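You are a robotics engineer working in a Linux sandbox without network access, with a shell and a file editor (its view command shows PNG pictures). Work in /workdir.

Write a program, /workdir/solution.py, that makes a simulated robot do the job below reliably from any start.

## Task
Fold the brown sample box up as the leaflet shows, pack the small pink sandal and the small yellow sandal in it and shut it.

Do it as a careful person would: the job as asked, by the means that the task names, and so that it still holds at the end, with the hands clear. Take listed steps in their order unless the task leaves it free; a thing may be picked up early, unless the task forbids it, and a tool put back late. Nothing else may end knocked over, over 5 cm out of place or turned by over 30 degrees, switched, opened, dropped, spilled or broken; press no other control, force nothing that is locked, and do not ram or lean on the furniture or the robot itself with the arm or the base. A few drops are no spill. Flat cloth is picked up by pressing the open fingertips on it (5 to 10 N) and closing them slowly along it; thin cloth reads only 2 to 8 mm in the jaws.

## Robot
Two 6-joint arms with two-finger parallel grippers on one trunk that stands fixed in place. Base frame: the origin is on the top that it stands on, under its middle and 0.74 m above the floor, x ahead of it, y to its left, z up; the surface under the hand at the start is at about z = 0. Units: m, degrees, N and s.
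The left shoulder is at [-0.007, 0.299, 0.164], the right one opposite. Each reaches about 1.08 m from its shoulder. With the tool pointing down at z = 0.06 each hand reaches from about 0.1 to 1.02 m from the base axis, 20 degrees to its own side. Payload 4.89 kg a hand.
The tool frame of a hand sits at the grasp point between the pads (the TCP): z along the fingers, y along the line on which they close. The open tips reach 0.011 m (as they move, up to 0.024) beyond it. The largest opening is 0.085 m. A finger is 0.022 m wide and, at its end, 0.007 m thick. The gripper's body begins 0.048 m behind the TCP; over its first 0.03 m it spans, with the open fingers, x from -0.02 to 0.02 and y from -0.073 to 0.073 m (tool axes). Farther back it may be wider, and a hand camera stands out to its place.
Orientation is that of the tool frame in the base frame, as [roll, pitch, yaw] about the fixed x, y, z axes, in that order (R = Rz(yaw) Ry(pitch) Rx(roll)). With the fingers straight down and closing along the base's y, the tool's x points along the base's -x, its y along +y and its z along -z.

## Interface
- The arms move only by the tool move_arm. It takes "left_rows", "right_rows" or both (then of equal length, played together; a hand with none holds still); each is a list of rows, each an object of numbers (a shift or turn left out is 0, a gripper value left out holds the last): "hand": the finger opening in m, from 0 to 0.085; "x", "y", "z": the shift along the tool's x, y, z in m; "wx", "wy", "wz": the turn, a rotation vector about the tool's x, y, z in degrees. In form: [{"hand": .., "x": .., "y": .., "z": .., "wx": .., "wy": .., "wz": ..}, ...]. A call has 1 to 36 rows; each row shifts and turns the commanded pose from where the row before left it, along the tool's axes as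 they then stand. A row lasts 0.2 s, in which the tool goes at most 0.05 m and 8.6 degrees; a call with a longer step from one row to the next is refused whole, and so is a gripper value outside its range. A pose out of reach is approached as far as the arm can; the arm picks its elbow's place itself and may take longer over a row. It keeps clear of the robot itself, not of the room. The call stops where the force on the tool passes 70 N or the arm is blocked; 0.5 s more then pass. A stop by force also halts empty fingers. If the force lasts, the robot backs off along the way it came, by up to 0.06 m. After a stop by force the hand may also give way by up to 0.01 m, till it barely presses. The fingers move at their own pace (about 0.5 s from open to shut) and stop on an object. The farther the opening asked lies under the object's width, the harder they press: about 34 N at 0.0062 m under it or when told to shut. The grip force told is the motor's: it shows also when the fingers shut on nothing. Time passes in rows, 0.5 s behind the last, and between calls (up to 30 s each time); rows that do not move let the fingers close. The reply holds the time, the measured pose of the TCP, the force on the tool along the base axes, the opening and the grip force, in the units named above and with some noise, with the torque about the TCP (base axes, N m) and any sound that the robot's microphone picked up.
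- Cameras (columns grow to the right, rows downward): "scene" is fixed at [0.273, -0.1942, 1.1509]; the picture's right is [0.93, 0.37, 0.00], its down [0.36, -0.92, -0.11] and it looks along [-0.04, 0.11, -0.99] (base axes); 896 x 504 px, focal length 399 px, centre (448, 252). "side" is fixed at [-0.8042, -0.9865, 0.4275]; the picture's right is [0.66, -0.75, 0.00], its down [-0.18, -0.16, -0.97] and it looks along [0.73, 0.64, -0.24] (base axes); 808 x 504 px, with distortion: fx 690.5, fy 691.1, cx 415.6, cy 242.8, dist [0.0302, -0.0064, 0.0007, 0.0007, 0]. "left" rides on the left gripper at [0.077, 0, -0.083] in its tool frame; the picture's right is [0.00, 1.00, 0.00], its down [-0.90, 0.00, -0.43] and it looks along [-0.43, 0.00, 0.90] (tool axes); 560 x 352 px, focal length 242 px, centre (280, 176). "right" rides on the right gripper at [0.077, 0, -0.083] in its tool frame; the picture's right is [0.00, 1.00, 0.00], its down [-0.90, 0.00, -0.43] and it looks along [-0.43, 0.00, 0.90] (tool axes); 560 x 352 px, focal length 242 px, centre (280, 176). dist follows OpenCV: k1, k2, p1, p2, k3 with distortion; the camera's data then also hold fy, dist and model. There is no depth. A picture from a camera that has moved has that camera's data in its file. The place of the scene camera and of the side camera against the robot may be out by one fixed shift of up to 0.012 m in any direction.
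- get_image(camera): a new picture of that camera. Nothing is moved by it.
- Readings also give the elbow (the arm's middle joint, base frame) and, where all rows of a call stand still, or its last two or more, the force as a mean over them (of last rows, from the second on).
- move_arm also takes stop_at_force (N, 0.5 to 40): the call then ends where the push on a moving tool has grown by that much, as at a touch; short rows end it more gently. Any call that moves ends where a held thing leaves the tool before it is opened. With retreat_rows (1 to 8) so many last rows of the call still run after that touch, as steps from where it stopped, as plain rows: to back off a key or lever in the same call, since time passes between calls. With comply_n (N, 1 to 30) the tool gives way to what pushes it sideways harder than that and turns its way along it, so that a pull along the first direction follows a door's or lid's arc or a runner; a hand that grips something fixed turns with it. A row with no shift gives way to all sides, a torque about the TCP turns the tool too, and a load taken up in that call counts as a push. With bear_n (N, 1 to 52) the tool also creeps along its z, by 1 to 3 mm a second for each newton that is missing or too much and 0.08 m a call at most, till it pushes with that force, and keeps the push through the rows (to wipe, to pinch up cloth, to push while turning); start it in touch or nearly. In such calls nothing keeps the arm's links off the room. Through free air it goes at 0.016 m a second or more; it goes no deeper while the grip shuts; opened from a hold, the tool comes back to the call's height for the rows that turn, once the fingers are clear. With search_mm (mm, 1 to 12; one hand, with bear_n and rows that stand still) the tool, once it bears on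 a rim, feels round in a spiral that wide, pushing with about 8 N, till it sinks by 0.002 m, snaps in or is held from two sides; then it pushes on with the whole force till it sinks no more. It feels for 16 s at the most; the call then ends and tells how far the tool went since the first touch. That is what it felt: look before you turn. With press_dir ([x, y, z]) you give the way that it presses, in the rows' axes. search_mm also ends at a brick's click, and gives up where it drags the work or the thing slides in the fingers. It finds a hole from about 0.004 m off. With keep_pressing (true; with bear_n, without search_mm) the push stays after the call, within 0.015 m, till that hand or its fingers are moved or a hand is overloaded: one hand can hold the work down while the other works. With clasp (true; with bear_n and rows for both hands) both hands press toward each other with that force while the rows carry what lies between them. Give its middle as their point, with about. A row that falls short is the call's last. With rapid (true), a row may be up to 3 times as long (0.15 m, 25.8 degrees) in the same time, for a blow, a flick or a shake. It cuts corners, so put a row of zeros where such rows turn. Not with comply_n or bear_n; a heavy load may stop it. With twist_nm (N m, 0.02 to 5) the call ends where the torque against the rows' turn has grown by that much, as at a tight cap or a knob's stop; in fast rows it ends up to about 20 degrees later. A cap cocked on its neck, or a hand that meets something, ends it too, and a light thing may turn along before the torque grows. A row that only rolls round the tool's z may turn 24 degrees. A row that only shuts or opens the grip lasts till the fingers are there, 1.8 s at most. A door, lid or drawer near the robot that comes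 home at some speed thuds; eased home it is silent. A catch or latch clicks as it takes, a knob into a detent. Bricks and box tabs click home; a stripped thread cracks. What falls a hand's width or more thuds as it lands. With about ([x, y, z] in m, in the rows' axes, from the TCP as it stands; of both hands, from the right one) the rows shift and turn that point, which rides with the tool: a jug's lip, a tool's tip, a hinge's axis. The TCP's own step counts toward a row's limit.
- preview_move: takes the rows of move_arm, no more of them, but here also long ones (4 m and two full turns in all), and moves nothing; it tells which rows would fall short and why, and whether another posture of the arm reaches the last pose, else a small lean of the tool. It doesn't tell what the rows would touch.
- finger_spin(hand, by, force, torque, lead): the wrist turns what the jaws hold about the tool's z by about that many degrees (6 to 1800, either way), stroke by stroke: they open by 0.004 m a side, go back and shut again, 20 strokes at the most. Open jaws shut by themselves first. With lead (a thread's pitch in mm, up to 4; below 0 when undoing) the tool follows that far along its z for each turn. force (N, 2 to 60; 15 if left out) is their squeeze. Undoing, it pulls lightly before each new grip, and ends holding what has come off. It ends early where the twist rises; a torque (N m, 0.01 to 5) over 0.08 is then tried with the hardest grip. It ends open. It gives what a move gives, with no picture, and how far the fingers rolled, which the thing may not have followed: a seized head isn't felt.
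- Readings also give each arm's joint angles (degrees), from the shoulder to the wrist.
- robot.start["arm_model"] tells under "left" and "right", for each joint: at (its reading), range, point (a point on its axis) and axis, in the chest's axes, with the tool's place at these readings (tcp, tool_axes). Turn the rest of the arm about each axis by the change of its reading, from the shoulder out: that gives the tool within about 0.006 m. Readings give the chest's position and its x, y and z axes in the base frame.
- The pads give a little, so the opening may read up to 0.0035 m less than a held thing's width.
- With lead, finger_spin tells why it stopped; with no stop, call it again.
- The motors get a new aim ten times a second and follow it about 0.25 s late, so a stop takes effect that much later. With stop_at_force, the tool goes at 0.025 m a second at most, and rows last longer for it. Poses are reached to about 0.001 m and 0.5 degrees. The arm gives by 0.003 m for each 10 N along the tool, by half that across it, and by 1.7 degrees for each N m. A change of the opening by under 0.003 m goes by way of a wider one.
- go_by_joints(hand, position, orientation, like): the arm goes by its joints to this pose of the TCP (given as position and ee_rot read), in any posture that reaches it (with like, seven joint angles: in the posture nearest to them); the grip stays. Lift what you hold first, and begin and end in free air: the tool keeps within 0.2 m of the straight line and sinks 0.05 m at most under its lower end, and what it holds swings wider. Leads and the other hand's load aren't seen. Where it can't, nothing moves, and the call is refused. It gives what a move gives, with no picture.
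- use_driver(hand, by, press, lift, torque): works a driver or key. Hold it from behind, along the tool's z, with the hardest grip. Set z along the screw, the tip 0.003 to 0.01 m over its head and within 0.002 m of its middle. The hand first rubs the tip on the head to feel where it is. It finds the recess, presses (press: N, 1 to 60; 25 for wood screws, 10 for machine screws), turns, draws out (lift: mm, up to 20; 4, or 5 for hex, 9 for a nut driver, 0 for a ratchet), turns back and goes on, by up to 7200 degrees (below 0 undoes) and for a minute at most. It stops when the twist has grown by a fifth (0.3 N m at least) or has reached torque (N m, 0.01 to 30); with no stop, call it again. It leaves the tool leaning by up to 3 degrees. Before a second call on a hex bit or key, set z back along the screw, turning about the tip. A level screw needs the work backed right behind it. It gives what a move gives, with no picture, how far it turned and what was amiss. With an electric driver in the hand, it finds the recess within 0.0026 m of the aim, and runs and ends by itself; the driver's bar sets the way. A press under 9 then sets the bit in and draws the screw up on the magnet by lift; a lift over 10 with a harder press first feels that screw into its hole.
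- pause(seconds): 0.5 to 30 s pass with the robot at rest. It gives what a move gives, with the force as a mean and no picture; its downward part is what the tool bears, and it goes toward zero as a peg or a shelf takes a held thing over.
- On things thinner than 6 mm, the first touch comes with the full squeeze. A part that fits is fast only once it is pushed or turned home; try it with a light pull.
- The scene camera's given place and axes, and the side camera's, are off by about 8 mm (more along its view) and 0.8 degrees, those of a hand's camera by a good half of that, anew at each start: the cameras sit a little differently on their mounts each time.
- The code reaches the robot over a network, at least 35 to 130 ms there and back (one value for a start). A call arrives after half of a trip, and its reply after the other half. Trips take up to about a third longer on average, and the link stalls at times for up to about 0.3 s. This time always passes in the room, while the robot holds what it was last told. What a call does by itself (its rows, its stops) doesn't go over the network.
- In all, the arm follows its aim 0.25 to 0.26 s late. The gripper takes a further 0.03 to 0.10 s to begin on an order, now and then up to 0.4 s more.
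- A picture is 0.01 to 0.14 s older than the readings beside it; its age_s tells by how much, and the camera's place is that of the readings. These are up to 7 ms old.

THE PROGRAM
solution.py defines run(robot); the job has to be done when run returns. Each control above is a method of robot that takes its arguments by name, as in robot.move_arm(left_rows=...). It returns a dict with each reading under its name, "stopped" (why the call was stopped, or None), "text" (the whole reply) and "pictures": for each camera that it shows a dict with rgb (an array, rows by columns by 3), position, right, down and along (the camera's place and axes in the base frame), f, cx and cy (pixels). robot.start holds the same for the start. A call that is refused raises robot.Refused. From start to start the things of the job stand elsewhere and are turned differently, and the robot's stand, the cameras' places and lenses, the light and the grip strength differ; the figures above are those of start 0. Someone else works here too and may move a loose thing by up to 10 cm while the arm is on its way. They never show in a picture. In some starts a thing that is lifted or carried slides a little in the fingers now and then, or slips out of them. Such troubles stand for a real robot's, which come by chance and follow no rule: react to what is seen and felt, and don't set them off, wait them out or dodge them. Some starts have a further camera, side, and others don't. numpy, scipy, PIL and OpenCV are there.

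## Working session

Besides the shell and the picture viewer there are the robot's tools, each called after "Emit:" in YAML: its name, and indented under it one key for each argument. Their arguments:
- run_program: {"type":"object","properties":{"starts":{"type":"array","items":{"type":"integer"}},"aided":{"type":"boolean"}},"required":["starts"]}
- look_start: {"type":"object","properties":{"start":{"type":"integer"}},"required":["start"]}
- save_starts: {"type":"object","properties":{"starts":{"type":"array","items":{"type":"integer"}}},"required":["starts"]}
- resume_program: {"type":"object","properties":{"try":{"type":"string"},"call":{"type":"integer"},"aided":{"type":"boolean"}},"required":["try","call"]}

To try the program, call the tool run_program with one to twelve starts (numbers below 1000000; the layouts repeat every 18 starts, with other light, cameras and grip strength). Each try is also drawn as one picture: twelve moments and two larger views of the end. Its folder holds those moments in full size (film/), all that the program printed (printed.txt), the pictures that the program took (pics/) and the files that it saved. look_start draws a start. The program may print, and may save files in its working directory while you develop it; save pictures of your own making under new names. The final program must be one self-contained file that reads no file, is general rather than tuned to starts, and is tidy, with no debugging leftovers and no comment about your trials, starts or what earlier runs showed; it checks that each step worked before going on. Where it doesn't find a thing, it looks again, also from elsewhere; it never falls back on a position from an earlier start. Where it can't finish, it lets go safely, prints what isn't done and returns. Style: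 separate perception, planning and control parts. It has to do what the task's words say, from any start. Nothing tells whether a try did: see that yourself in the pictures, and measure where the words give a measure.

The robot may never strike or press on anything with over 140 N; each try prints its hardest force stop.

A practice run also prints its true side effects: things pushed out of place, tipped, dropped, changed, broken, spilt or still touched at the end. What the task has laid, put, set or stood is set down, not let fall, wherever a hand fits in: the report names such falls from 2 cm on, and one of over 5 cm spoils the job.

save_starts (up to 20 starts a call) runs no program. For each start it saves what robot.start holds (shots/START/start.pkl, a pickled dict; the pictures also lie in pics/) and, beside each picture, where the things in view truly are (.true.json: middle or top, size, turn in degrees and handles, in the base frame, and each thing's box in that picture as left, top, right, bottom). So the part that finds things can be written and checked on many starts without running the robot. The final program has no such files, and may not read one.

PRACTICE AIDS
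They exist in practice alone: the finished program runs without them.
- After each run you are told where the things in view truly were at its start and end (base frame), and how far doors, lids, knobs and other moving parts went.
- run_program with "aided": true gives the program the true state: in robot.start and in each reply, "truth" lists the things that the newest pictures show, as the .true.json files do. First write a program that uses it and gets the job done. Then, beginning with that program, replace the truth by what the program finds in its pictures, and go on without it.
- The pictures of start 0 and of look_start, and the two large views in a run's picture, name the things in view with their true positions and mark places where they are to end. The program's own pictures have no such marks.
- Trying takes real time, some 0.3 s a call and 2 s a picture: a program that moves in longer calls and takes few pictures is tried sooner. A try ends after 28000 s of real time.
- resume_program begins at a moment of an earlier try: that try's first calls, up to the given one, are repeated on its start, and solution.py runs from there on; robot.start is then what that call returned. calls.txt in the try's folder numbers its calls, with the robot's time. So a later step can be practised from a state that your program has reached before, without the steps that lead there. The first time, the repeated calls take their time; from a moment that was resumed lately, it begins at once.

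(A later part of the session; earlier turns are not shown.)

View /workdir/v/sc0.jpg

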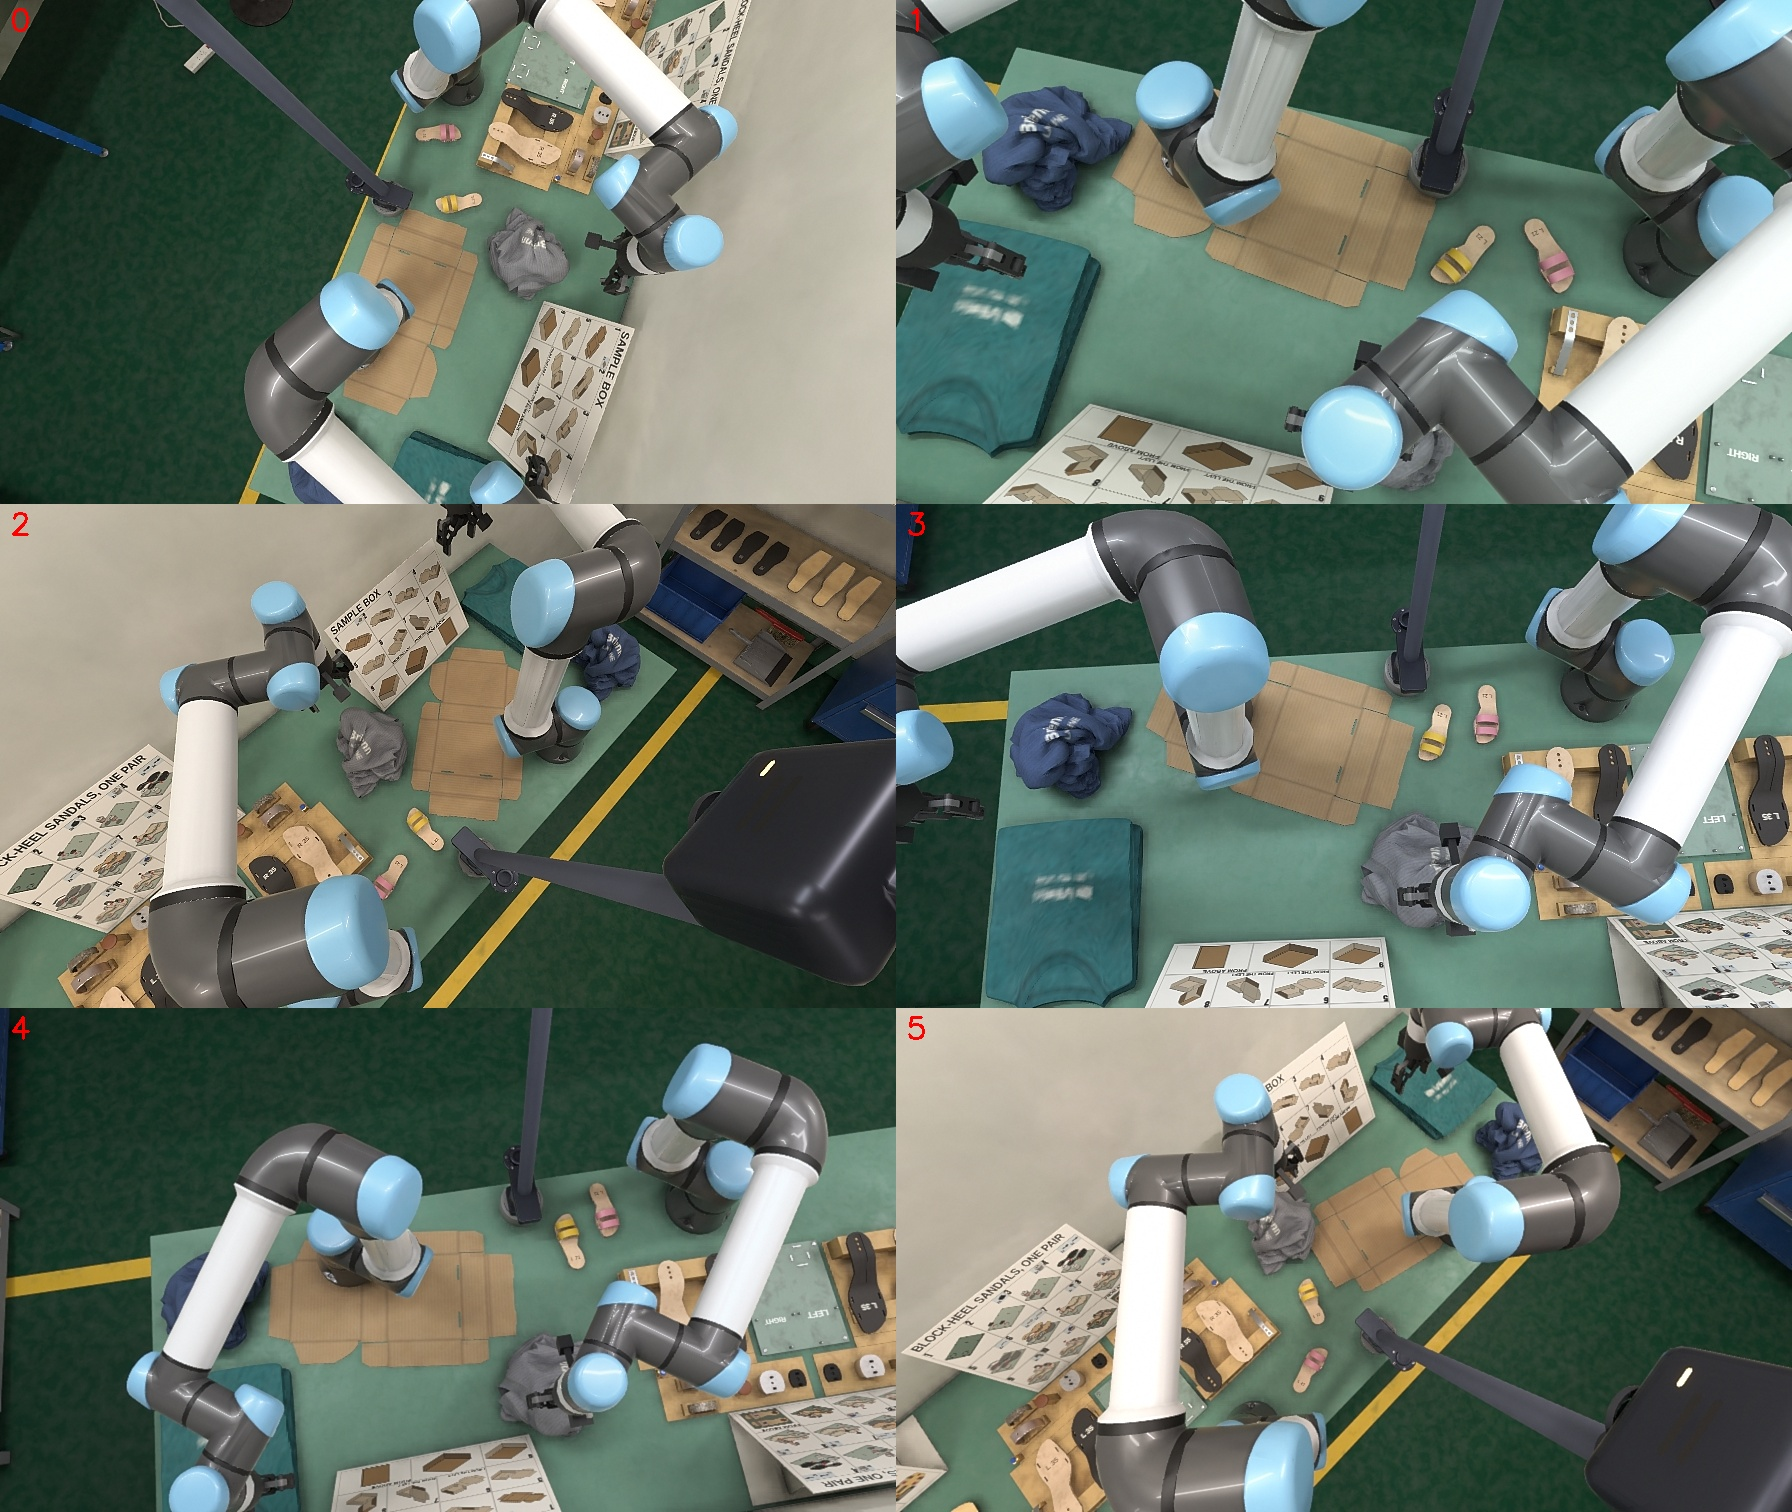

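View /workdir/v/sc1.jpg

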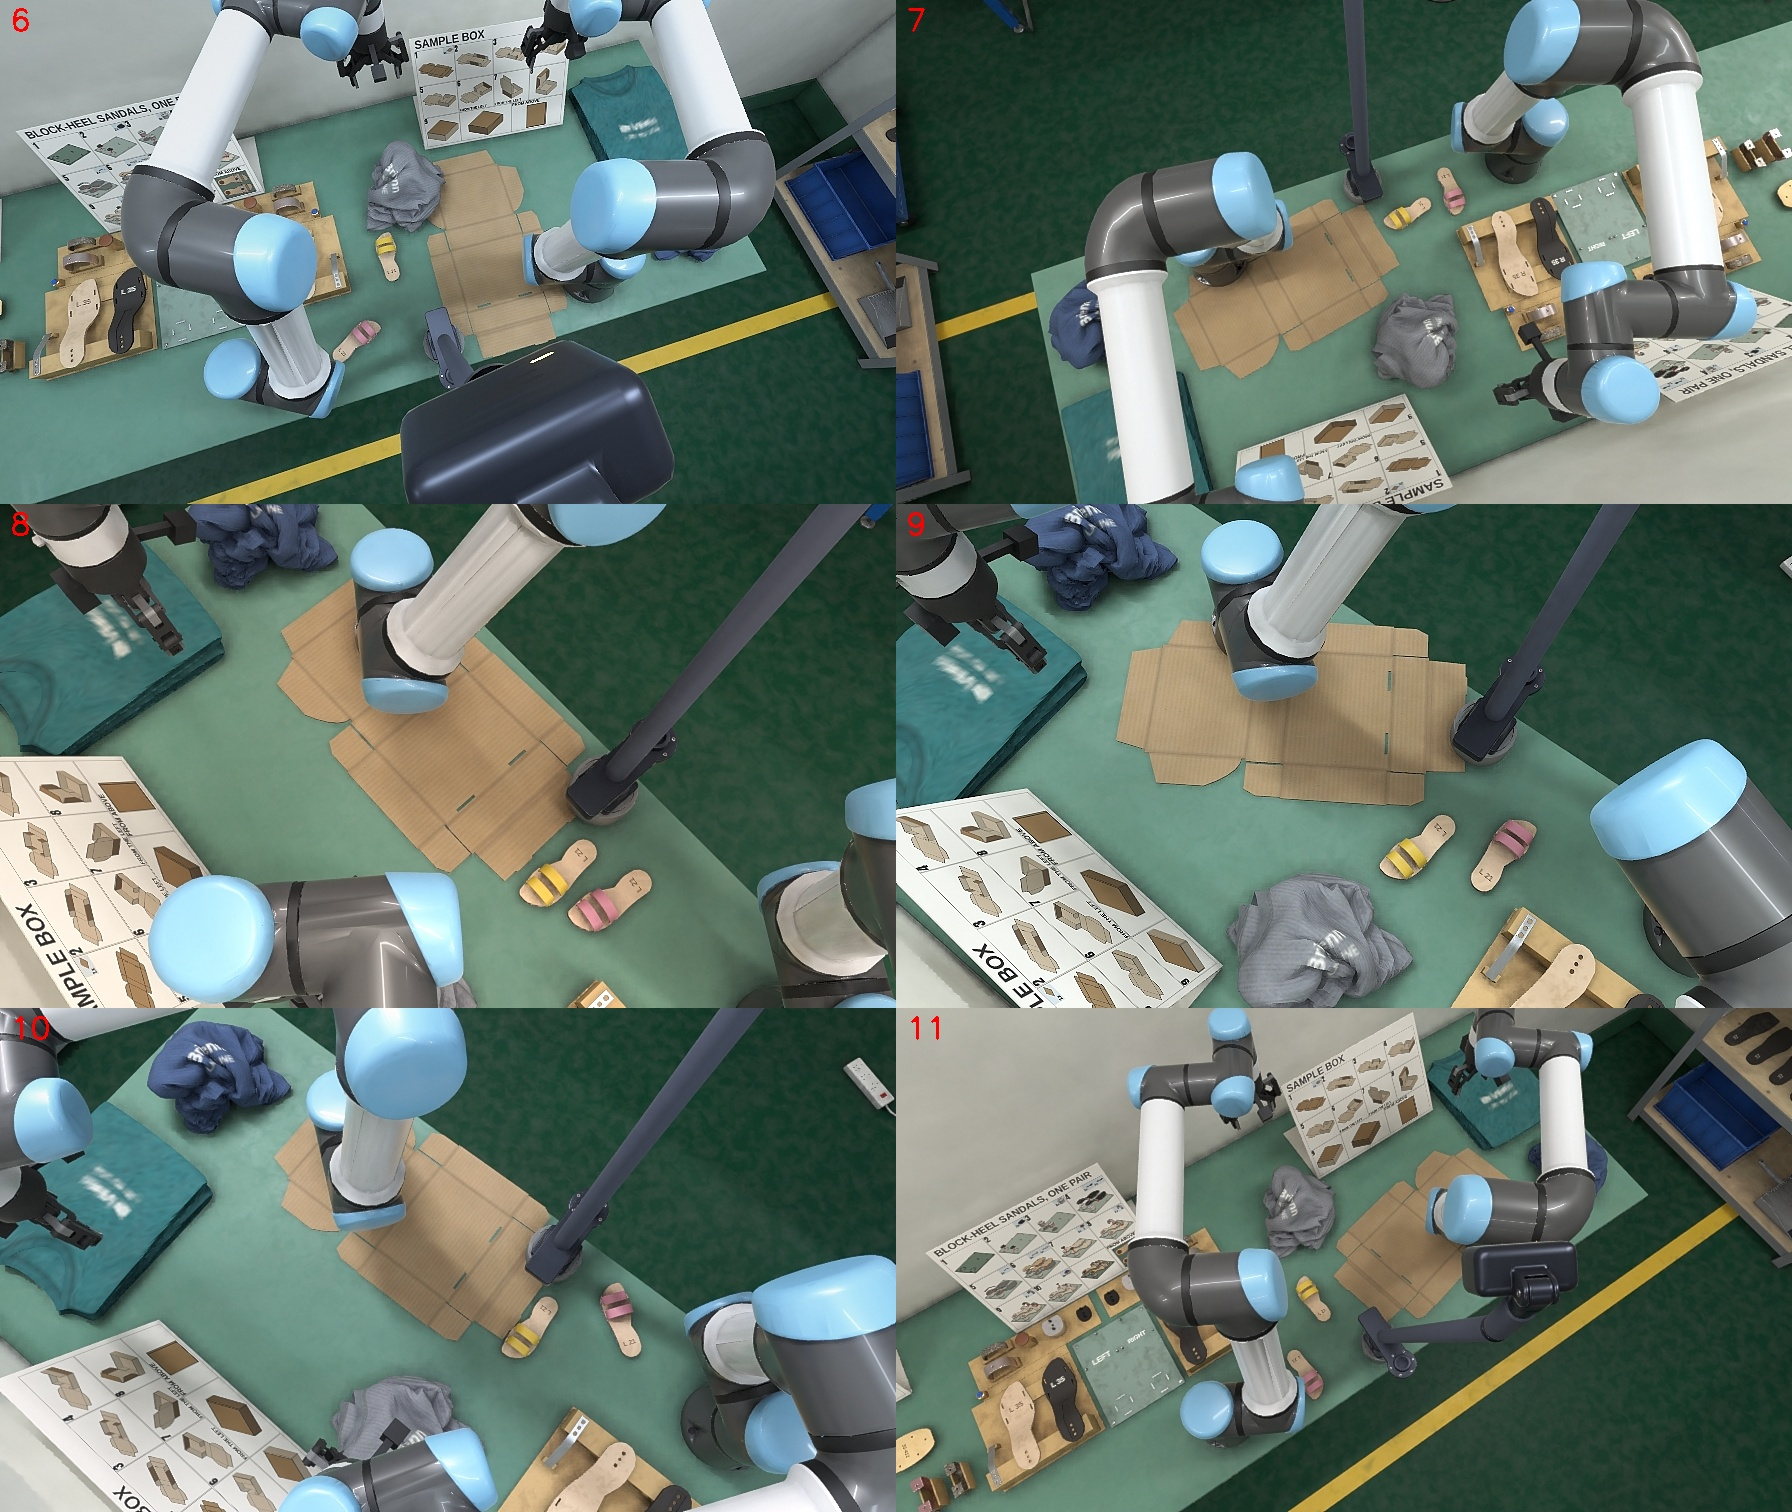

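View /workdir/v/sc2.jpg

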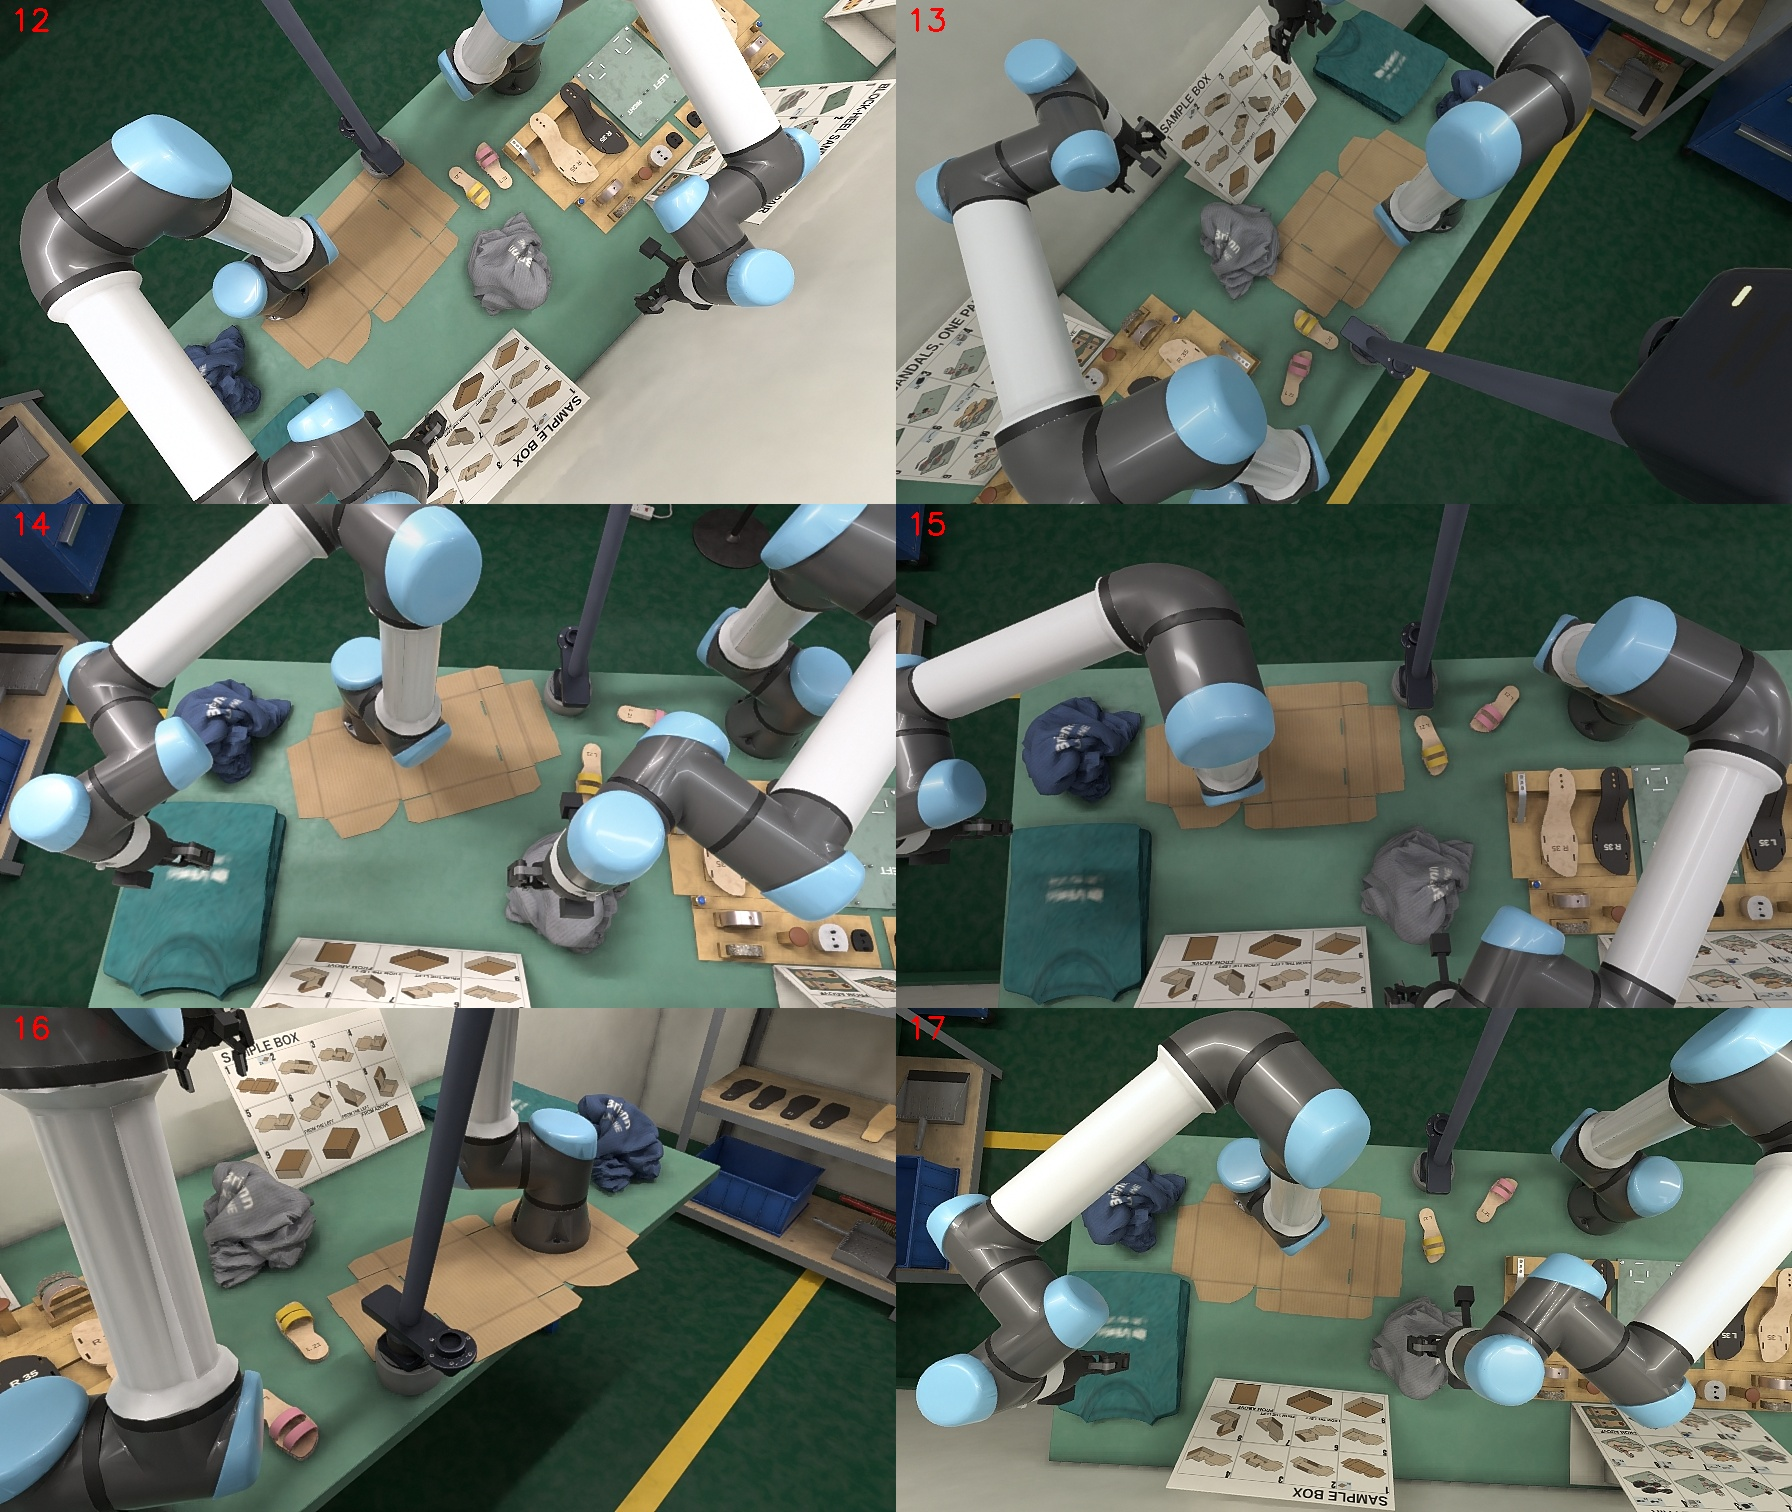

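```bash
cd /workdir; mkdir -p src; cat > src/lib0.py <<'E'
import math, json, pickle
import numpy as np, cv2
from scipy.spatial.transform import Rotation as Rot

def A(*v): return np.array(v, float)
def unit(v): v=np.asarray(v,float); return v/np.linalg.norm(v)
def rpy(e): return Rot.from_euler('xyz', e, degrees=True).as_matrix()
def rot(axis, deg): return Rot.from_rotvec(unit(axis)*math.radians(deg)).as_matrix()
def frame(z, x):
    z=unit(z); x=unit(np.asarray(x,float)-z*np.dot(x,z)); return np.column_stack([x,np.cross(z,x),z])
def frame_zy(z, y):
    z=unit(z); y=unit(np.asarray(y,float)-z*np.dot(y,z)); return np.column_stack([np.cross(y,z),y,z])

class Bot:
    def __init__(s, robot):
        s.r=robot; s.last=robot.start; s.cmd={}; s.n=0
        for h in ('left','right'): s.cmd[h]=s.pose(h)
    def pose(s,h): return A(*s.last[h+'_position']), rpy(s.last[h+'_ee_rot'])
    def rows(s,h,way,step=0.04,turn=7):
        p,R=s.cmd[h]; out=[]
        for w in way:
            q,Q=w[0],w[1]; g=w[2] if len(w)>2 else None
            q=p if q is None else np.asarray(q,float); Q=R if Q is None else Q
            rv=Rot.from_matrix(R.T@Q).as_rotvec()
            n=max(1,math.ceil(np.linalg.norm(q-p)/step-1e-9),math.ceil(math.degrees(np.linalg.norm(rv))/turn-1e-9))
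            for i in range(n):
                out.append((p+(q-p)*(i+1)/n, R@Rot.from_rotvec(rv*(i+1)/n).as_matrix(), g))
            p,R=q,Q
        return out
    def play(s,seq,**kw):
        n=max(len(v) for v in seq.values())
        for k in range(0,n,36):
            args={}
            for h,v in seq.items():
                p,R=s.cmd[h]; rows=[]
                for i in range(k,min(n,k+36)):
                    q,Q,g=v[min(i,len(v)-1)]
                    d=R.T@(q-p); w=np.degrees(Rot.from_matrix(R.T@Q).as_rotvec())
                    row=dict(x=d[0],y=d[1],z=d[2],wx=w[0],wy=w[1],wz=w[2])
                    if g is not None: row['hand']=g
                    rows.append({a:float(b) for a,b in row.items()}); p,R=q,Q
                args[h+'_rows']=rows; s.cmd[h]=(p,R)
            s.last=s.r.move_arm(**args,**kw); s.n+=1
            if s.last['stopped']:
                print('STOP',s.last['stopped'])
                for h in seq: s.cmd[h]=s.pose(h)
                break
        return s.last
    def go(s,h,*way,step=0.04,turn=7,**kw):
        return s.play({h:s.rows(h,way,step,turn)},**kw)
    def say(s,h,tag=''):
        p,R=s.pose(h); c,C=s.cmd[h]
        print(tag,h,'t',s.last['time'],'p',p.round(4),'err',((p-c)*1000).round(1),'aerr',np.degrees(Rot.from_matrix(R@C.T).as_rotvec()).round(1),'F',s.last[h+'_contact_force'],'w',s.last[h+'_gripper_width'],'q',s.last[h+'_joint angles'])
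    def pic(s,cam):
        s.last=s.r.get_image(camera=cam); s.n+=1
        return s.last['pictures'][cam]
E
cat > src/e1.py <<'E'
def run(robot):
    b=Bot(robot)
    for t in robot.start.get('truth',[]): print(t)
    # camera looks along (0.85,0,-0.5), upright picture
    look=unit([0.85,0,-0.5])
    Rc=frame([-0.43,0,0.9],[0.9,0,0.43])
    R=frame(look,[-0.5,0,-0.85])@Rc.T
    for (y,z) in [(-0.33,0.29),(-0.23,0.27),(-0.43,0.27)]:
        cam=A(0.40 if z<0.28 else 0.36,y,z)
        p=cam-R@A(0.077,0,-0.083)
        r=b.go('right',(p+A(0,0,0.0),R,0.085)); b.say('right'); print(r['text'], list(r['pictures']))
        b.pic('right')
    print(b.last['text'])
    print(b.last.get('truth'))
    print(robot.preview_move(left_rows=[dict(x=0.3,z=0.1)]))
E
cat src/lib0.py src/e1.py > solution.py
```

```text
(no output)
```

Emit:
run_program:
  starts: [0]
  aided: true

```text
start 0: the program ran to its end; ended at 7 s after 7 calls; force stops 0; side effects: none; picture: runs/002_start0/film.png
truly, at the start (base frame, m): brown sample box middle [0.153, -0.208, 0.002], turned -178.0 degrees; small pink sandal middle [0.058, 0.243, 0.015], turned 25.0 degrees; brown sample box inside top [0.153, -0.21, 0.003], turned -178.0 degrees; small yellow sandal middle [0.193, 0.066, 0.015], turned -149.0 degrees; box leaflet middle [0.609, -0.33, 0.133], turned -93.0 degrees; grey t-shirt middle [0.43, -0.019, 0.047]; folded teal t-shirt middle [0.467, -0.724, 0.029], turned -89.0 degrees; folded teal t-shirt middle [0.484, -0.719, 0.009], turned -91.0 degrees; brown sample box left lid wing middle [0.28, -0.434, 0.002], turned to 0.0 degrees (shut 90.0, open 0.0); jewel stud middle [0.438, 0.234, 0.022], turned 0.0 degrees; brown sample box left back ear middle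 [0.287, -0.317, 0.002], turned to 0.0 degrees (shut 90.0, open 0.0); low glitter strap middle [0.524, 0.302, 0.025], turned 0.0 degrees; tall silver strap middle [0.47, 0.302, 0.034], turned 0.0 degrees; brown sample box left front ear middle [0.28, -0.092, 0.002], turned to -0.0 degrees (shut 90.0, open 0.0)
truly, at the end (base frame, m): brown sample box middle [0.153, -0.208, 0.002], turned -178.0 degrees; small pink sandal middle [0.058, 0.243, 0.015], turned 25.0 degrees; brown sample box inside top [0.153, -0.21, 0.003], turned -178.0 degrees; small yellow sandal middle [0.193, 0.066, 0.015], turned -149.0 degrees; box leaflet middle [0.609, -0.33, 0.133], turned -93.0 degrees; grey t-shirt middle [0.43, -0.019, 0.047]; brown sample box left lid wing middle [0.28, -0.434, 0.002], turned to 0.0 degrees (shut 90.0, open 0.0); brown sample box left back ear middle [0.287, -0.317, 0.002], turned to 0.0 degrees (shut 90.0, open 0.0); folded teal t-shirt middle [0.467, -0.724, 0.029], turned -89.0 degrees; folded teal t-shirt middle [0.484, -0.719, 0.009], turned -91.0 degrees; brown sample box left side middle [0.284, -0.204, 0.002], turned to 0.0 degrees (shut 90.0, open 0.0); jewel stud middle [0.438, 0.234, 0.022], turned 0.0 degrees; brown sample box lid middle [0.16, -0.435, 0.002], turned to 0.0 degrees (shut 90.0, open 0.0); low glitter strap middle [0.524, 0.302, 0.025], turned 0.0 degrees; tall silver strap middle [0.47, 0.302, 0.034], turned 0.0 degrees; brown sample box lid flap middle [0.164, -0.54, 0.002], turned to 0.0 degrees (shut 90.0, open 0.0)
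truly, parts that move: brown sample box left lid wing turns from 90 (shut) to 0 (open) degrees: 0 at the start, 0 to 0 on the way, 0 at the end; brown sample box left back ear turns from 90 (shut) to 0 (open) degrees: 0 at the start, 0 to 0 on the way, 0 at the end; brown sample box left front ear turns from 90 (shut) to 0 (open) degrees: -0 at the start, -0 to -0 on the way, -0 at the end; brown sample box left side turns from 90 (shut) to 0 (open) degrees: 0 at the start, 0 to 0 on the way, 0 at the end; brown sample box back wall turns from 90 (shut) to 0 (open) degrees: -0 at the start, -0 to -0 on the way, -0 at the end; brown sample box lid turns from 90 (shut) to 0 (open) degrees: 0 at the start, 0 to 0 on the way, 0 at the end; brown sample box lid flap turns from 90 (shut) to 0 (open) degrees: 0 at the start, 0 to 0 on the way, 0 at the end
ntre': [0.058, 0.243, 0.015], 'size': [0.136, 0.053, 0.03], 'yaw': 25.0, 'tilt': 0, 'foot_top_z': [0.0, 0.03]}, {'name': 'brown sample box inside', 'top': [0.153, -0.21, 0.003], 'size': [0.176, 0.136], 'yaw': -178.0}, {'name': 'small yellow sandal', 'centre': [0.193, 0.066, 0.015], 'size': [0.136, 0.053, 0.03], 'yaw': -149.0, 'tilt': 0, 'foot_top_z': [0.0, 0.03]}, {'name': 'box leaflet', 'centre': [0.609, -0.33, 0.133], 'size': [0.42, 0.193, 0.265], 'yaw': -93.0, 'tilt': 0, 'foot_top_z': [0.0, 0.265]}, {'name': 'grey t-shirt', 'centre': [0.43, -0.019, 0.047], 'corners': [[0.31, -0.011, 0.013], [0.485, -0.132, 0.001], [0.541, 0.015, 0.002], [0.35, 0.108, 0.018]], 'top_z': 0.145}, {'name': 'brown sample box left lid wing', 'centre': [0.28, -0.434, 0.002], 'handles': [[0.3, -0.448, 0.002]], 'moves': 'turns', 'axis': [0.03, -1.0, 0.0], 'pivot': [0.257, -0.432, 0.002], 'now': 0.0, 'shut_open': [90.0, 0.0]}, {'name': 'brown sample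 box left back ear', 'centre': [0.287, -0.317, 0.002], 'handles': [[0.277, -0.34, 0.002]], 'moves': 'turns', 'axis': [-1.0, -0.03, 0.0], 'pivot': [0.287, -0.287, 0.002], 'now': 0.0, 'shut_open': [90.0, 0.0]}, {'name': 'folded teal t-shirt', 'centre': [0.467, -0.724, 0.029], 'size': [0.286, 0.372, 0.02], 'yaw': -89.0, 'tilt': 0, 'foot_top_z': [0.02, 0.039]}, {'name': 'folded teal t-shirt', 'centre': [0.484, -0.719, 0.009], 'size': [0.286, 0.372, 0.02], 'yaw': -91.0, 'tilt': 0, 'foot_top_z': [-0.004, 0.022]}, {'name': 'brown sample box left side', 'centre': [0.284, -0.204, 0.002], 'moves': 'turns', 'axis': [0.03, -1.0, 0.0], 'pivot': [0.255, -0.205, 0.002], 'now': 0.0, 'shut_open': [90.0, 0.0]}, {'name': 'jewel stud', 'centre': [0.438, 0.234, 0.022], 'size': [0.02, 0.02, 0.016], 'yaw': 0.0, 'tilt': 0, 'foot_top_z': [0.014, 0.03]}, {'name': 'brown sample box lid', 'centre': [0.16, -0.435, 0.002], 'moves': 'turns', 'axis': [-1.0, -0.03, 0.0], 'pivot': [0.158, -0.353, 0.002], 'now': 0.0, 'shut_open': [90.0, 0.0]}, {'name': 'low glitter strap', 'centre': [0.524, 0.302, 0.025], 'size': [0.018, 0.062, 0.038], 'yaw': 0.0, 'tilt': 0, 'foot_top_z': [0.006, 0.044]}, {'name': 'tall silver strap', 'centre': [0.47, 0.302, 0.034], 'size': [0.024, 0.07, 0.055], 'yaw': 0.0, 'tilt': 0, 'foot_top_z': [0.006, 0.061]}, {'name': 'brown sample box lid flap', 'centre': [0.164, -0.54, 0.002], 'handles': [[0.164, -0.558, 0.002]], 'moves': 'turns', 'axis': [-1.0, -0.03, 0.0], 'pivot': [0.163, -0.516, 0.002], 'now': 0.0, 'shut_open': [90.0, 0.0]}], 'pictures': {}}
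```

```bash
cd /workdir; ls -R runs/002_start0; cat runs/002_start0/calls.txt | cut -c1-300; grep -v "^{'name" runs/002_start0/printed.txt | cut -c1-400 | tail -n 42 | head -n 24
```

```text
runs/002_start0:
calls.txt
film
film.png
pics
printed.txt
solution.py

runs/002_start0/film:
00_0s.png
01_0s.png
02_0s.png
03_7s.png
04_7s.png
05_7s.png
06_7s.png
07_7s.png
08_7s.png
09_7s.png
10_7s.png
11_7s.png

runs/002_start0/pics:
000_left.json
000_left.png
000_right.json
000_right.png
000_scene.json
000_scene.png
000_side.json
000_side.png
002_right.json
002_right.png
004_right.json
004_right.png
007_right.json
007_right.png
1 2.0 s move_arm
2 2.1 s get_image
3 4.1 s move_arm
4 4.2 s get_image
5 6.5 s move_arm
6 6.6 s get_image
7 6.7 s preview_move
left_ee_rot: [180.0, 0.0, -179.9]
left_contact_force: [-0.4, -0.4, -0.8]
left_moment: [0.0, 0.0, 0.0]
left_gripper_width: 0.0852
left_gripper_force: 0.0
left_joint angles: [29.0, 21.4, 0.0, 68.0, 89.4, 90.0, 29.1]
left_elbow: [0.1913, 0.3394, 0.561]
right_position: [0.5113, -0.23, 0.2462]
right_ee_rot: [180.0, 33.9, -180.0]
right_contact_force: [0.7, 0.6, 0.4]
right_moment: [0.02, -0.02, -0.02]
right_gripper_width: 0.0851
right_gripper_force: 0.1
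right_joint angles: [9.7, -11.3, 0.0, 130.1, 152.3, 95.5, 8.1]
right_elbow: [-0.0242, -0.4263, 0.5788]
right joints allow a turn about the tool's z of: [160.0, -180.0]
chest position: [-0.0002, 0.0001, 0.164]
chest axes: [[1.0, 0.0, 0.0], [0.0, 1.0, 0.0], [0.0, 0.0, 1.0]] []
 right t 6.5 p [ 0.5067 -0.4297  0.2413] err [-3.5  0.3 -2.9] aerr [-0.1  0.1 -0.1] F [-0.1, 0.8, -0.4] w 0.0851 q [-27.2, -21.9, 0.0, 137.2, 146.2, 75.3, -23.0]
time: 6.5
left_position: [0.5609, -0.011, 0.3213]
left_ee_rot: [180.0, 0.0, -180.0]
left_contact_force: [-0.5, 0.1, 0.5]
left_moment: [0.0, -0.01, -0.03]
```

```bash
cd /workdir; grep -E "^ right|STOP" runs/002_start0/printed.txt | cut -c1-400; tail -n 1 runs/002_start0/printed.txt | cut -c1-500;  python3 - <<'E'
import cv2,numpy as np
ims=[cv2.resize(cv2.imread(f'/workdir/runs/002_start0/pics/00{s}_right.png'),None,fx=1.7,fy=1.7,interpolation=cv2.INTER_CUBIC) for s in (2,4,7)]
ims.append(np.zeros_like(ims[0]))
cv2.imwrite('/workdir/v/a.jpg',np.vstack([np.hstack(ims[:2]),np.hstack(ims[2:])]))
E
```

```text
 right t 2.0 p [ 0.4693 -0.3301  0.2646] err [-0.9 -0.1  0.4] aerr [-0.2 -0.1 -0.2] F [-0.5, 0.1, -0.7] w 0.0851 q [-9.3, -27.6, 0.0, 137.2, 143.3, 85.1, -7.7]
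 right t 4.1 p [ 0.5113 -0.23    0.2462] err [1.1 0.  2. ] aerr [0.  0.1 0. ] F [0.7, 0.6, 0.4] w 0.0851 q [9.7, -11.3, 0.0, 130.1, 152.3, 95.5, 8.1]
 right t 6.5 p [ 0.5067 -0.4297  0.2413] err [-3.5  0.3 -2.9] aerr [-0.1  0.1 -0.1] F [-0.1, 0.8, -0.4] w 0.0851 q [-27.2, -21.9, 0.0, 137.2, 146.2, 75.3, -23.0]
{'stopped': None, 'text': 'every row is in reach', 'every row is in reach': '', 'truth': [{'name': 'brown sample box', 'centre': [0.153, -0.208, 0.002], 'size': [0.203, 0.173, 0.003], 'yaw': -178.0, 'tilt': 0, 'foot_top_z': [0.0, 0.003]}, {'name': 'small pink sandal', 'centre': [0.058, 0.243, 0.015], 'size': [0.136, 0.053, 0.03], 'yaw': 25.0, 'tilt': 0, 'foot_top_z': [0.0, 0.03]}, {'name': 'brown sample box inside', 'top': [0.153, -0.21, 0.003], 'size': [0.176, 0.136], 'yaw': -178.0}, {'name': '
```

View /workdir/v/a.jpg

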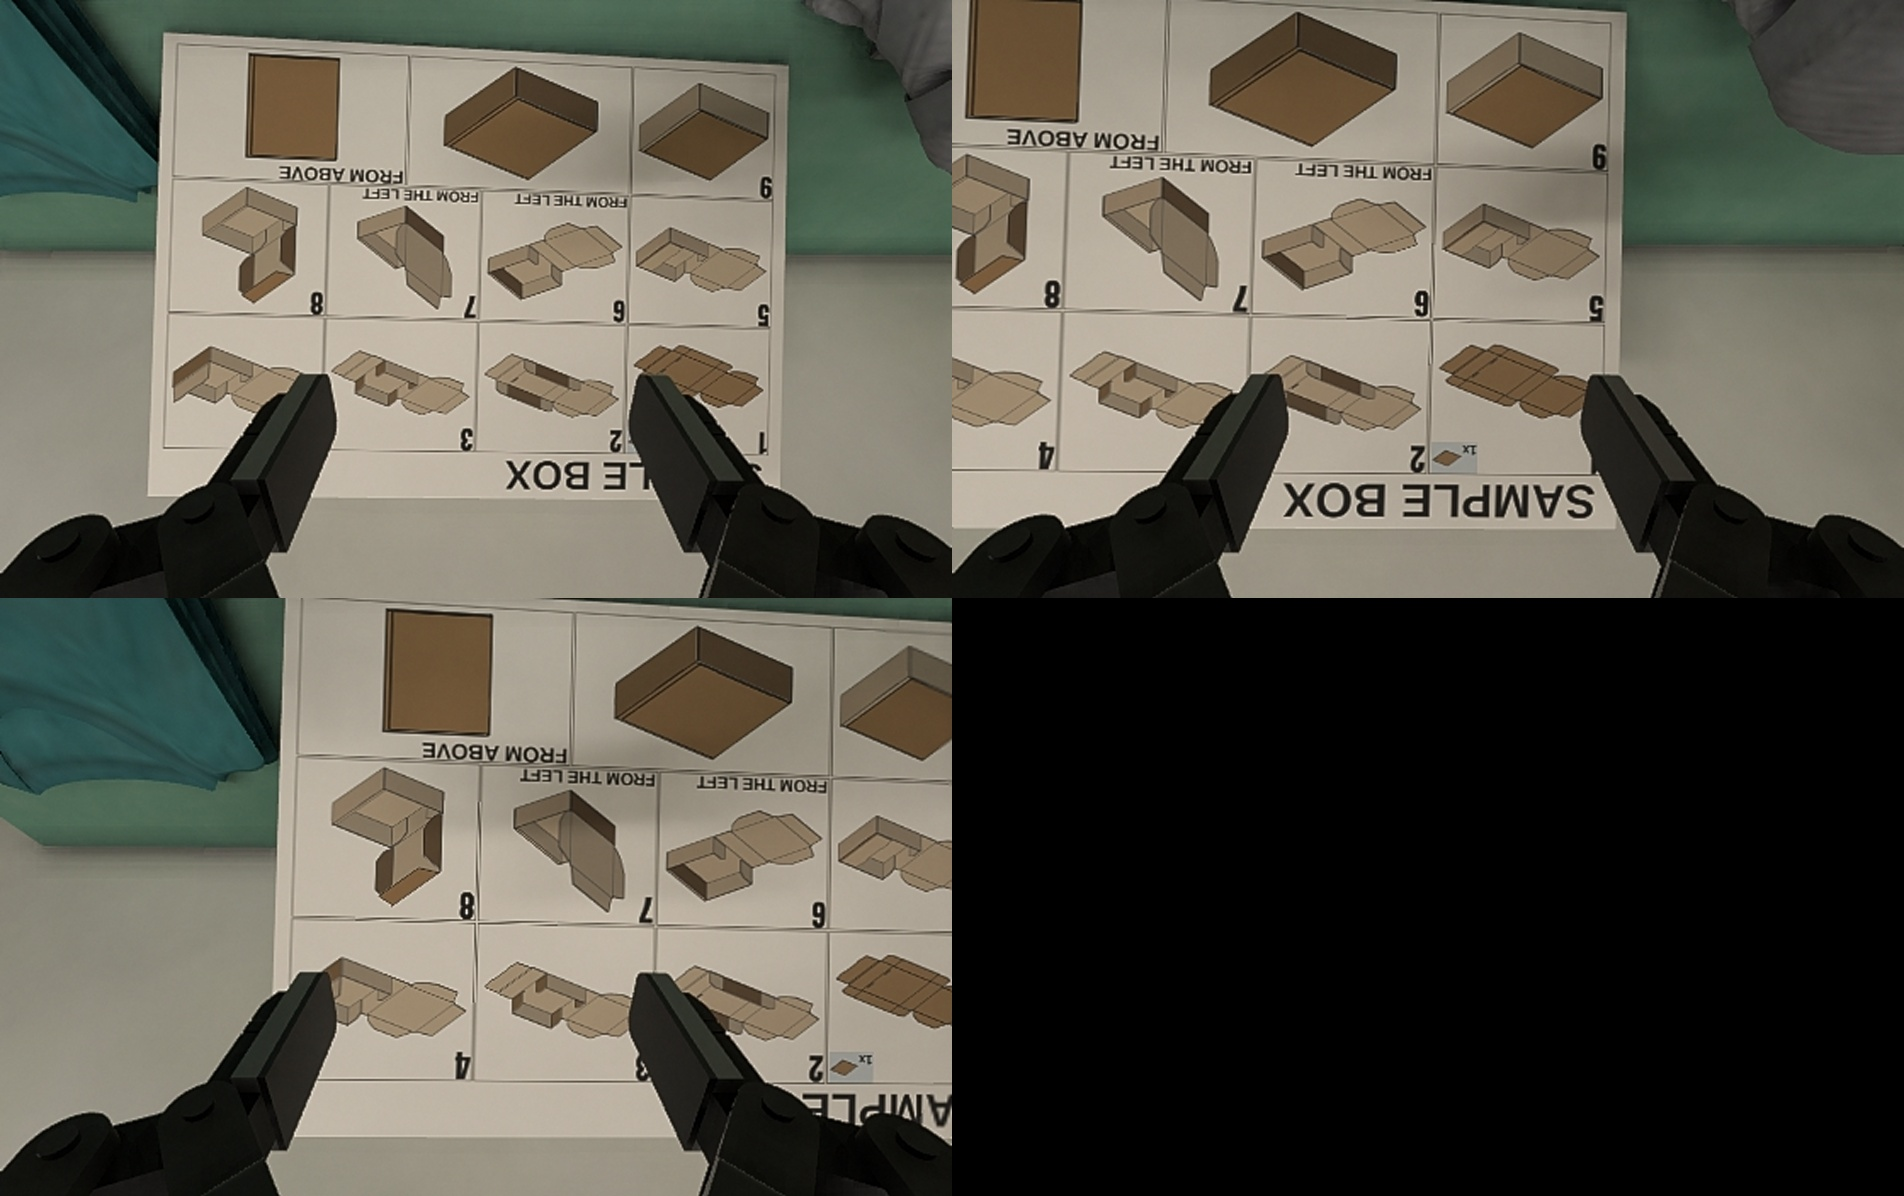

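```bash
cd /workdir; cat > src/e1.py <<'E'
def run(robot):
    b=Bot(robot)
    look=unit([0.70,0,-0.71])
    Rc=frame([-0.43,0,0.9],[0.9,0,0.43])
    R=frame(look,[-0.5,0,-0.85])@Rc.T
    b.go('left',(A(0.45,0.2,0.35),None))
    b.go('right',(A(0.5,-0.3,0.33),R,0.085))
    for (x,y,z) in [(0.50,-0.23,0.35),(0.50,-0.43,0.35),(0.45,-0.43,0.26),(0.45,-0.23,0.26)]:
        cam=A(x,y,z)
        p=cam-R@A(0.077,0,-0.083)
        r=b.go('right',(p+A(0,0,0.0),R,0.085)); b.say('right')
        b.pic('right')
    b.go('right',(A(0.5,-0.55,0.33),rpy([180,0,180]),0.085))
    # left camera straight down over the blank
    for (x,y,z) in [(0.22,-0.15,0.40),(0.24,-0.09,0.2),(0.10,-0.12,0.2),(0.26,-0.25,0.2)]:
        R=frame([0,0,-1],[0,1,0])@Rc.T
        p=A(x,y,z)-R@A(0.077,0,-0.083)
        b.go('left',(p,R)); b.say('left'); b.pic('left')
    b.pic('scene'); b.pic('side')
E
cat src/lib0.py src/e1.py > solution.py
```

```text
(no output)
```

Emit:
run_program:
  starts: [0]

```text
start 0: the program ran to its end; ended at 21 s after 21 calls; force stops 0; side effects: none; picture: runs/003_start0/film.png
truly, at the start (base frame, m): brown sample box middle [0.153, -0.208, 0.002], turned -178.0 degrees; small pink sandal middle [0.058, 0.243, 0.015], turned 25.0 degrees; brown sample box inside top [0.153, -0.21, 0.003], turned -178.0 degrees; small yellow sandal middle [0.193, 0.066, 0.015], turned -149.0 degrees; box leaflet middle [0.609, -0.33, 0.133], turned -93.0 degrees; grey t-shirt middle [0.43, -0.019, 0.047]; folded teal t-shirt middle [0.467, -0.724, 0.029], turned -89.0 degrees; folded teal t-shirt middle [0.484, -0.719, 0.009], turned -91.0 degrees; brown sample box left lid wing middle [0.28, -0.434, 0.002], turned to 0.0 degrees (shut 90.0, open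 0.0); jewel stud middle [0.438, 0.234, 0.022], turned 0.0 degrees; brown sample box left back ear middle [0.287, -0.317, 0.002], turned to 0.0 degrees (shut 90.0, open 0.0); low glitter strap middle [0.524, 0.302, 0.025], turned 0.0 degrees; tall silver strap middle [0.47, 0.302, 0.034], turned 0.0 degrees; brown sample box left front ear middle [0.28, -0.092, 0.002], turned to -0.0 degrees (shut 90.0, open 0.0)
truly, at the end (base frame, m): brown sample box middle [0.153, -0.208, 0.002], turned -178.0 degrees; small pink sandal middle [0.058, 0.243, 0.015], turned 25.0 degrees; brown sample box inside top [0.153, -0.21, 0.003], turned -178.0 degrees; small yellow sandal middle [0.193, 0.066, 0.015], turned -149.0 degrees; brown sample box left side middle [0.284, -0.204, 0.002], turned to 0.0 degrees (shut 90.0, open 0.0); brown sample box left back ear middle [0.287, -0.317, 0.002], turned to 0.0 degrees (shut 90.0, open 0.0); brown sample box left front ear middle [0.28, -0.092, 0.002], turned to -0.0 degrees (shut 90.0, open 0.0); brown sample box left lid wing middle [0.28, -0.434, 0.002], turned to 0.0 degrees (shut 90.0, open 0.0); grey t-shirt middle [0.43, -0.019, 0.047]; brown sample box back wall middle [0.157, -0.324, 0.002], turned to -0.0 degrees (shut 90.0, open 0.0); box leaflet middle [0.609, -0.33, 0.133], turned -93.0 degrees; brown sample box front wall middle [0.15, -0.093, 0.002], turned to -0.0 degrees (shut 90.0, open 0.0); brown sample box wall top middle [0.148, -0.06, 0.002], turned to -0.0 degrees (shut 90.0, open 0.0); brown sample box lid middle [0.16, -0.435, 0.002], turned to 0.0 degrees (shut 90.0, open 0.0); brown sample box inner wall middle [0.147, -0.029, 0.002], turned to -0.0 degrees (shut 90.0, open 0.0); brown sample box right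 side middle [0.023, -0.213, 0.002], turned to 0.0 degrees (shut 90.0, open 0.0)
truly, parts that move: brown sample box left lid wing turns from 90 (shut) to 0 (open) degrees: 0 at the start, 0 to 0 on the way, 0 at the end; brown sample box left back ear turns from 90 (shut) to 0 (open) degrees: 0 at the start, 0 to 0 on the way, 0 at the end; brown sample box left front ear turns from 90 (shut) to 0 (open) degrees: -0 at the start, -0 to -0 on the way, -0 at the end; brown sample box left side turns from 90 (shut) to 0 (open) degrees: 0 at the start, 0 to 0 on the way, 0 at the end; brown sample box front wall turns from 90 (shut) to 0 (open) degrees: -0 at the start, -0 to -0 on the way, -0 at the end; brown sample box wall top turns from 90 (shut) to 0 (open) degrees: -0 at the start, -0 to -0 on the way, -0 at the end; brown sample box inner wall turns from 90 (shut) to 0 (open) degrees: -0 at the start, -0 to -0 on the way, -0 at the end; brown sample box back wall turns from 90 (shut) to 0 (open) degrees: -0 at the start, -0 to -0 on the way, -0 at the end
 right t 5.5 p [ 0.5982 -0.2299  0.2938] err [-1.7  0.1 -2.9] aerr [-0.1 -0.   0.1] F [-0.3, -0.6, 0.0] w 0.0851 q [6.9, 0.6, 0.0, 104.0, 123.6, 92.3, 6.4]
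 right t 7.3 p [ 0.5978 -0.4305  0.2949] err [-2.1 -0.5 -1.8] aerr [ 0.1 -0.   0.1] F [0.0, 0.3, 1.0] w 0.0851 q [-18.3, -4.9, 0.0, 109.0, 122.2, 84.0, -17.5]
 right t 8.6 p [ 0.5508 -0.4296  0.2054] err [ 0.9  0.4 -1.3] aerr [ 0.  -0.2  0. ] F [0.1, 0.3, 0.1] w 0.0851 q [-20.4, -7.2, 0.0, 125.0, 136.0, 83.4, -19.4]
 right t 10.2 p [ 0.5497 -0.23    0.2064] err [-0.2  0.  -0.3] aerr [-0.3 -0.   0. ] F [1.1, 0.0, -0.7] w 0.0851 q [7.7, -0.9, 0.0, 119.3, 137.3, 92.8, 7.3]
 left t 16.1 p [ 0.2382 -0.1553  0.2954] err [18.2 28.4  3.5] aerr [-1.5 -1.4  6.3] F [-0.5, 0.2, 0.2] w 0.0852 q [63.7, 28.3, 0.0, 59.3, 65.3, 99.1, -18.0]
 left t 17.9 p [ 0.2552 -0.1011  0.0965] err [15.2 22.6  4.6] aerr [-1.4 -1.3  6.5] F [0.5, -0.1, 1.1] w 0.0852 q [60.1, 27.9, 0.0, 90.2, 96.3, 100.4, -21.2]
 left t 19.2 p [ 0.1817 -0.1237  0.0926] err [81.7 30.   0.7] aerr [-1.5 -1.5  6.3] F [0.0, 0.0, 0.5] w 0.0852 q [67.0, 28.6, 0.0, 89.6, 95.4, 97.9, -14.8]
 left t 21.0 p [ 0.3555 -0.2349  0.1011] err [95.5 48.8  9.2] aerr [-1.4 -1.3  6.5] F [-0.1, 0.5, -0.3] w 0.0852 q [58.6, 49.7, 0.0, 52.1, 80.2, 100.9, -22.6]
```

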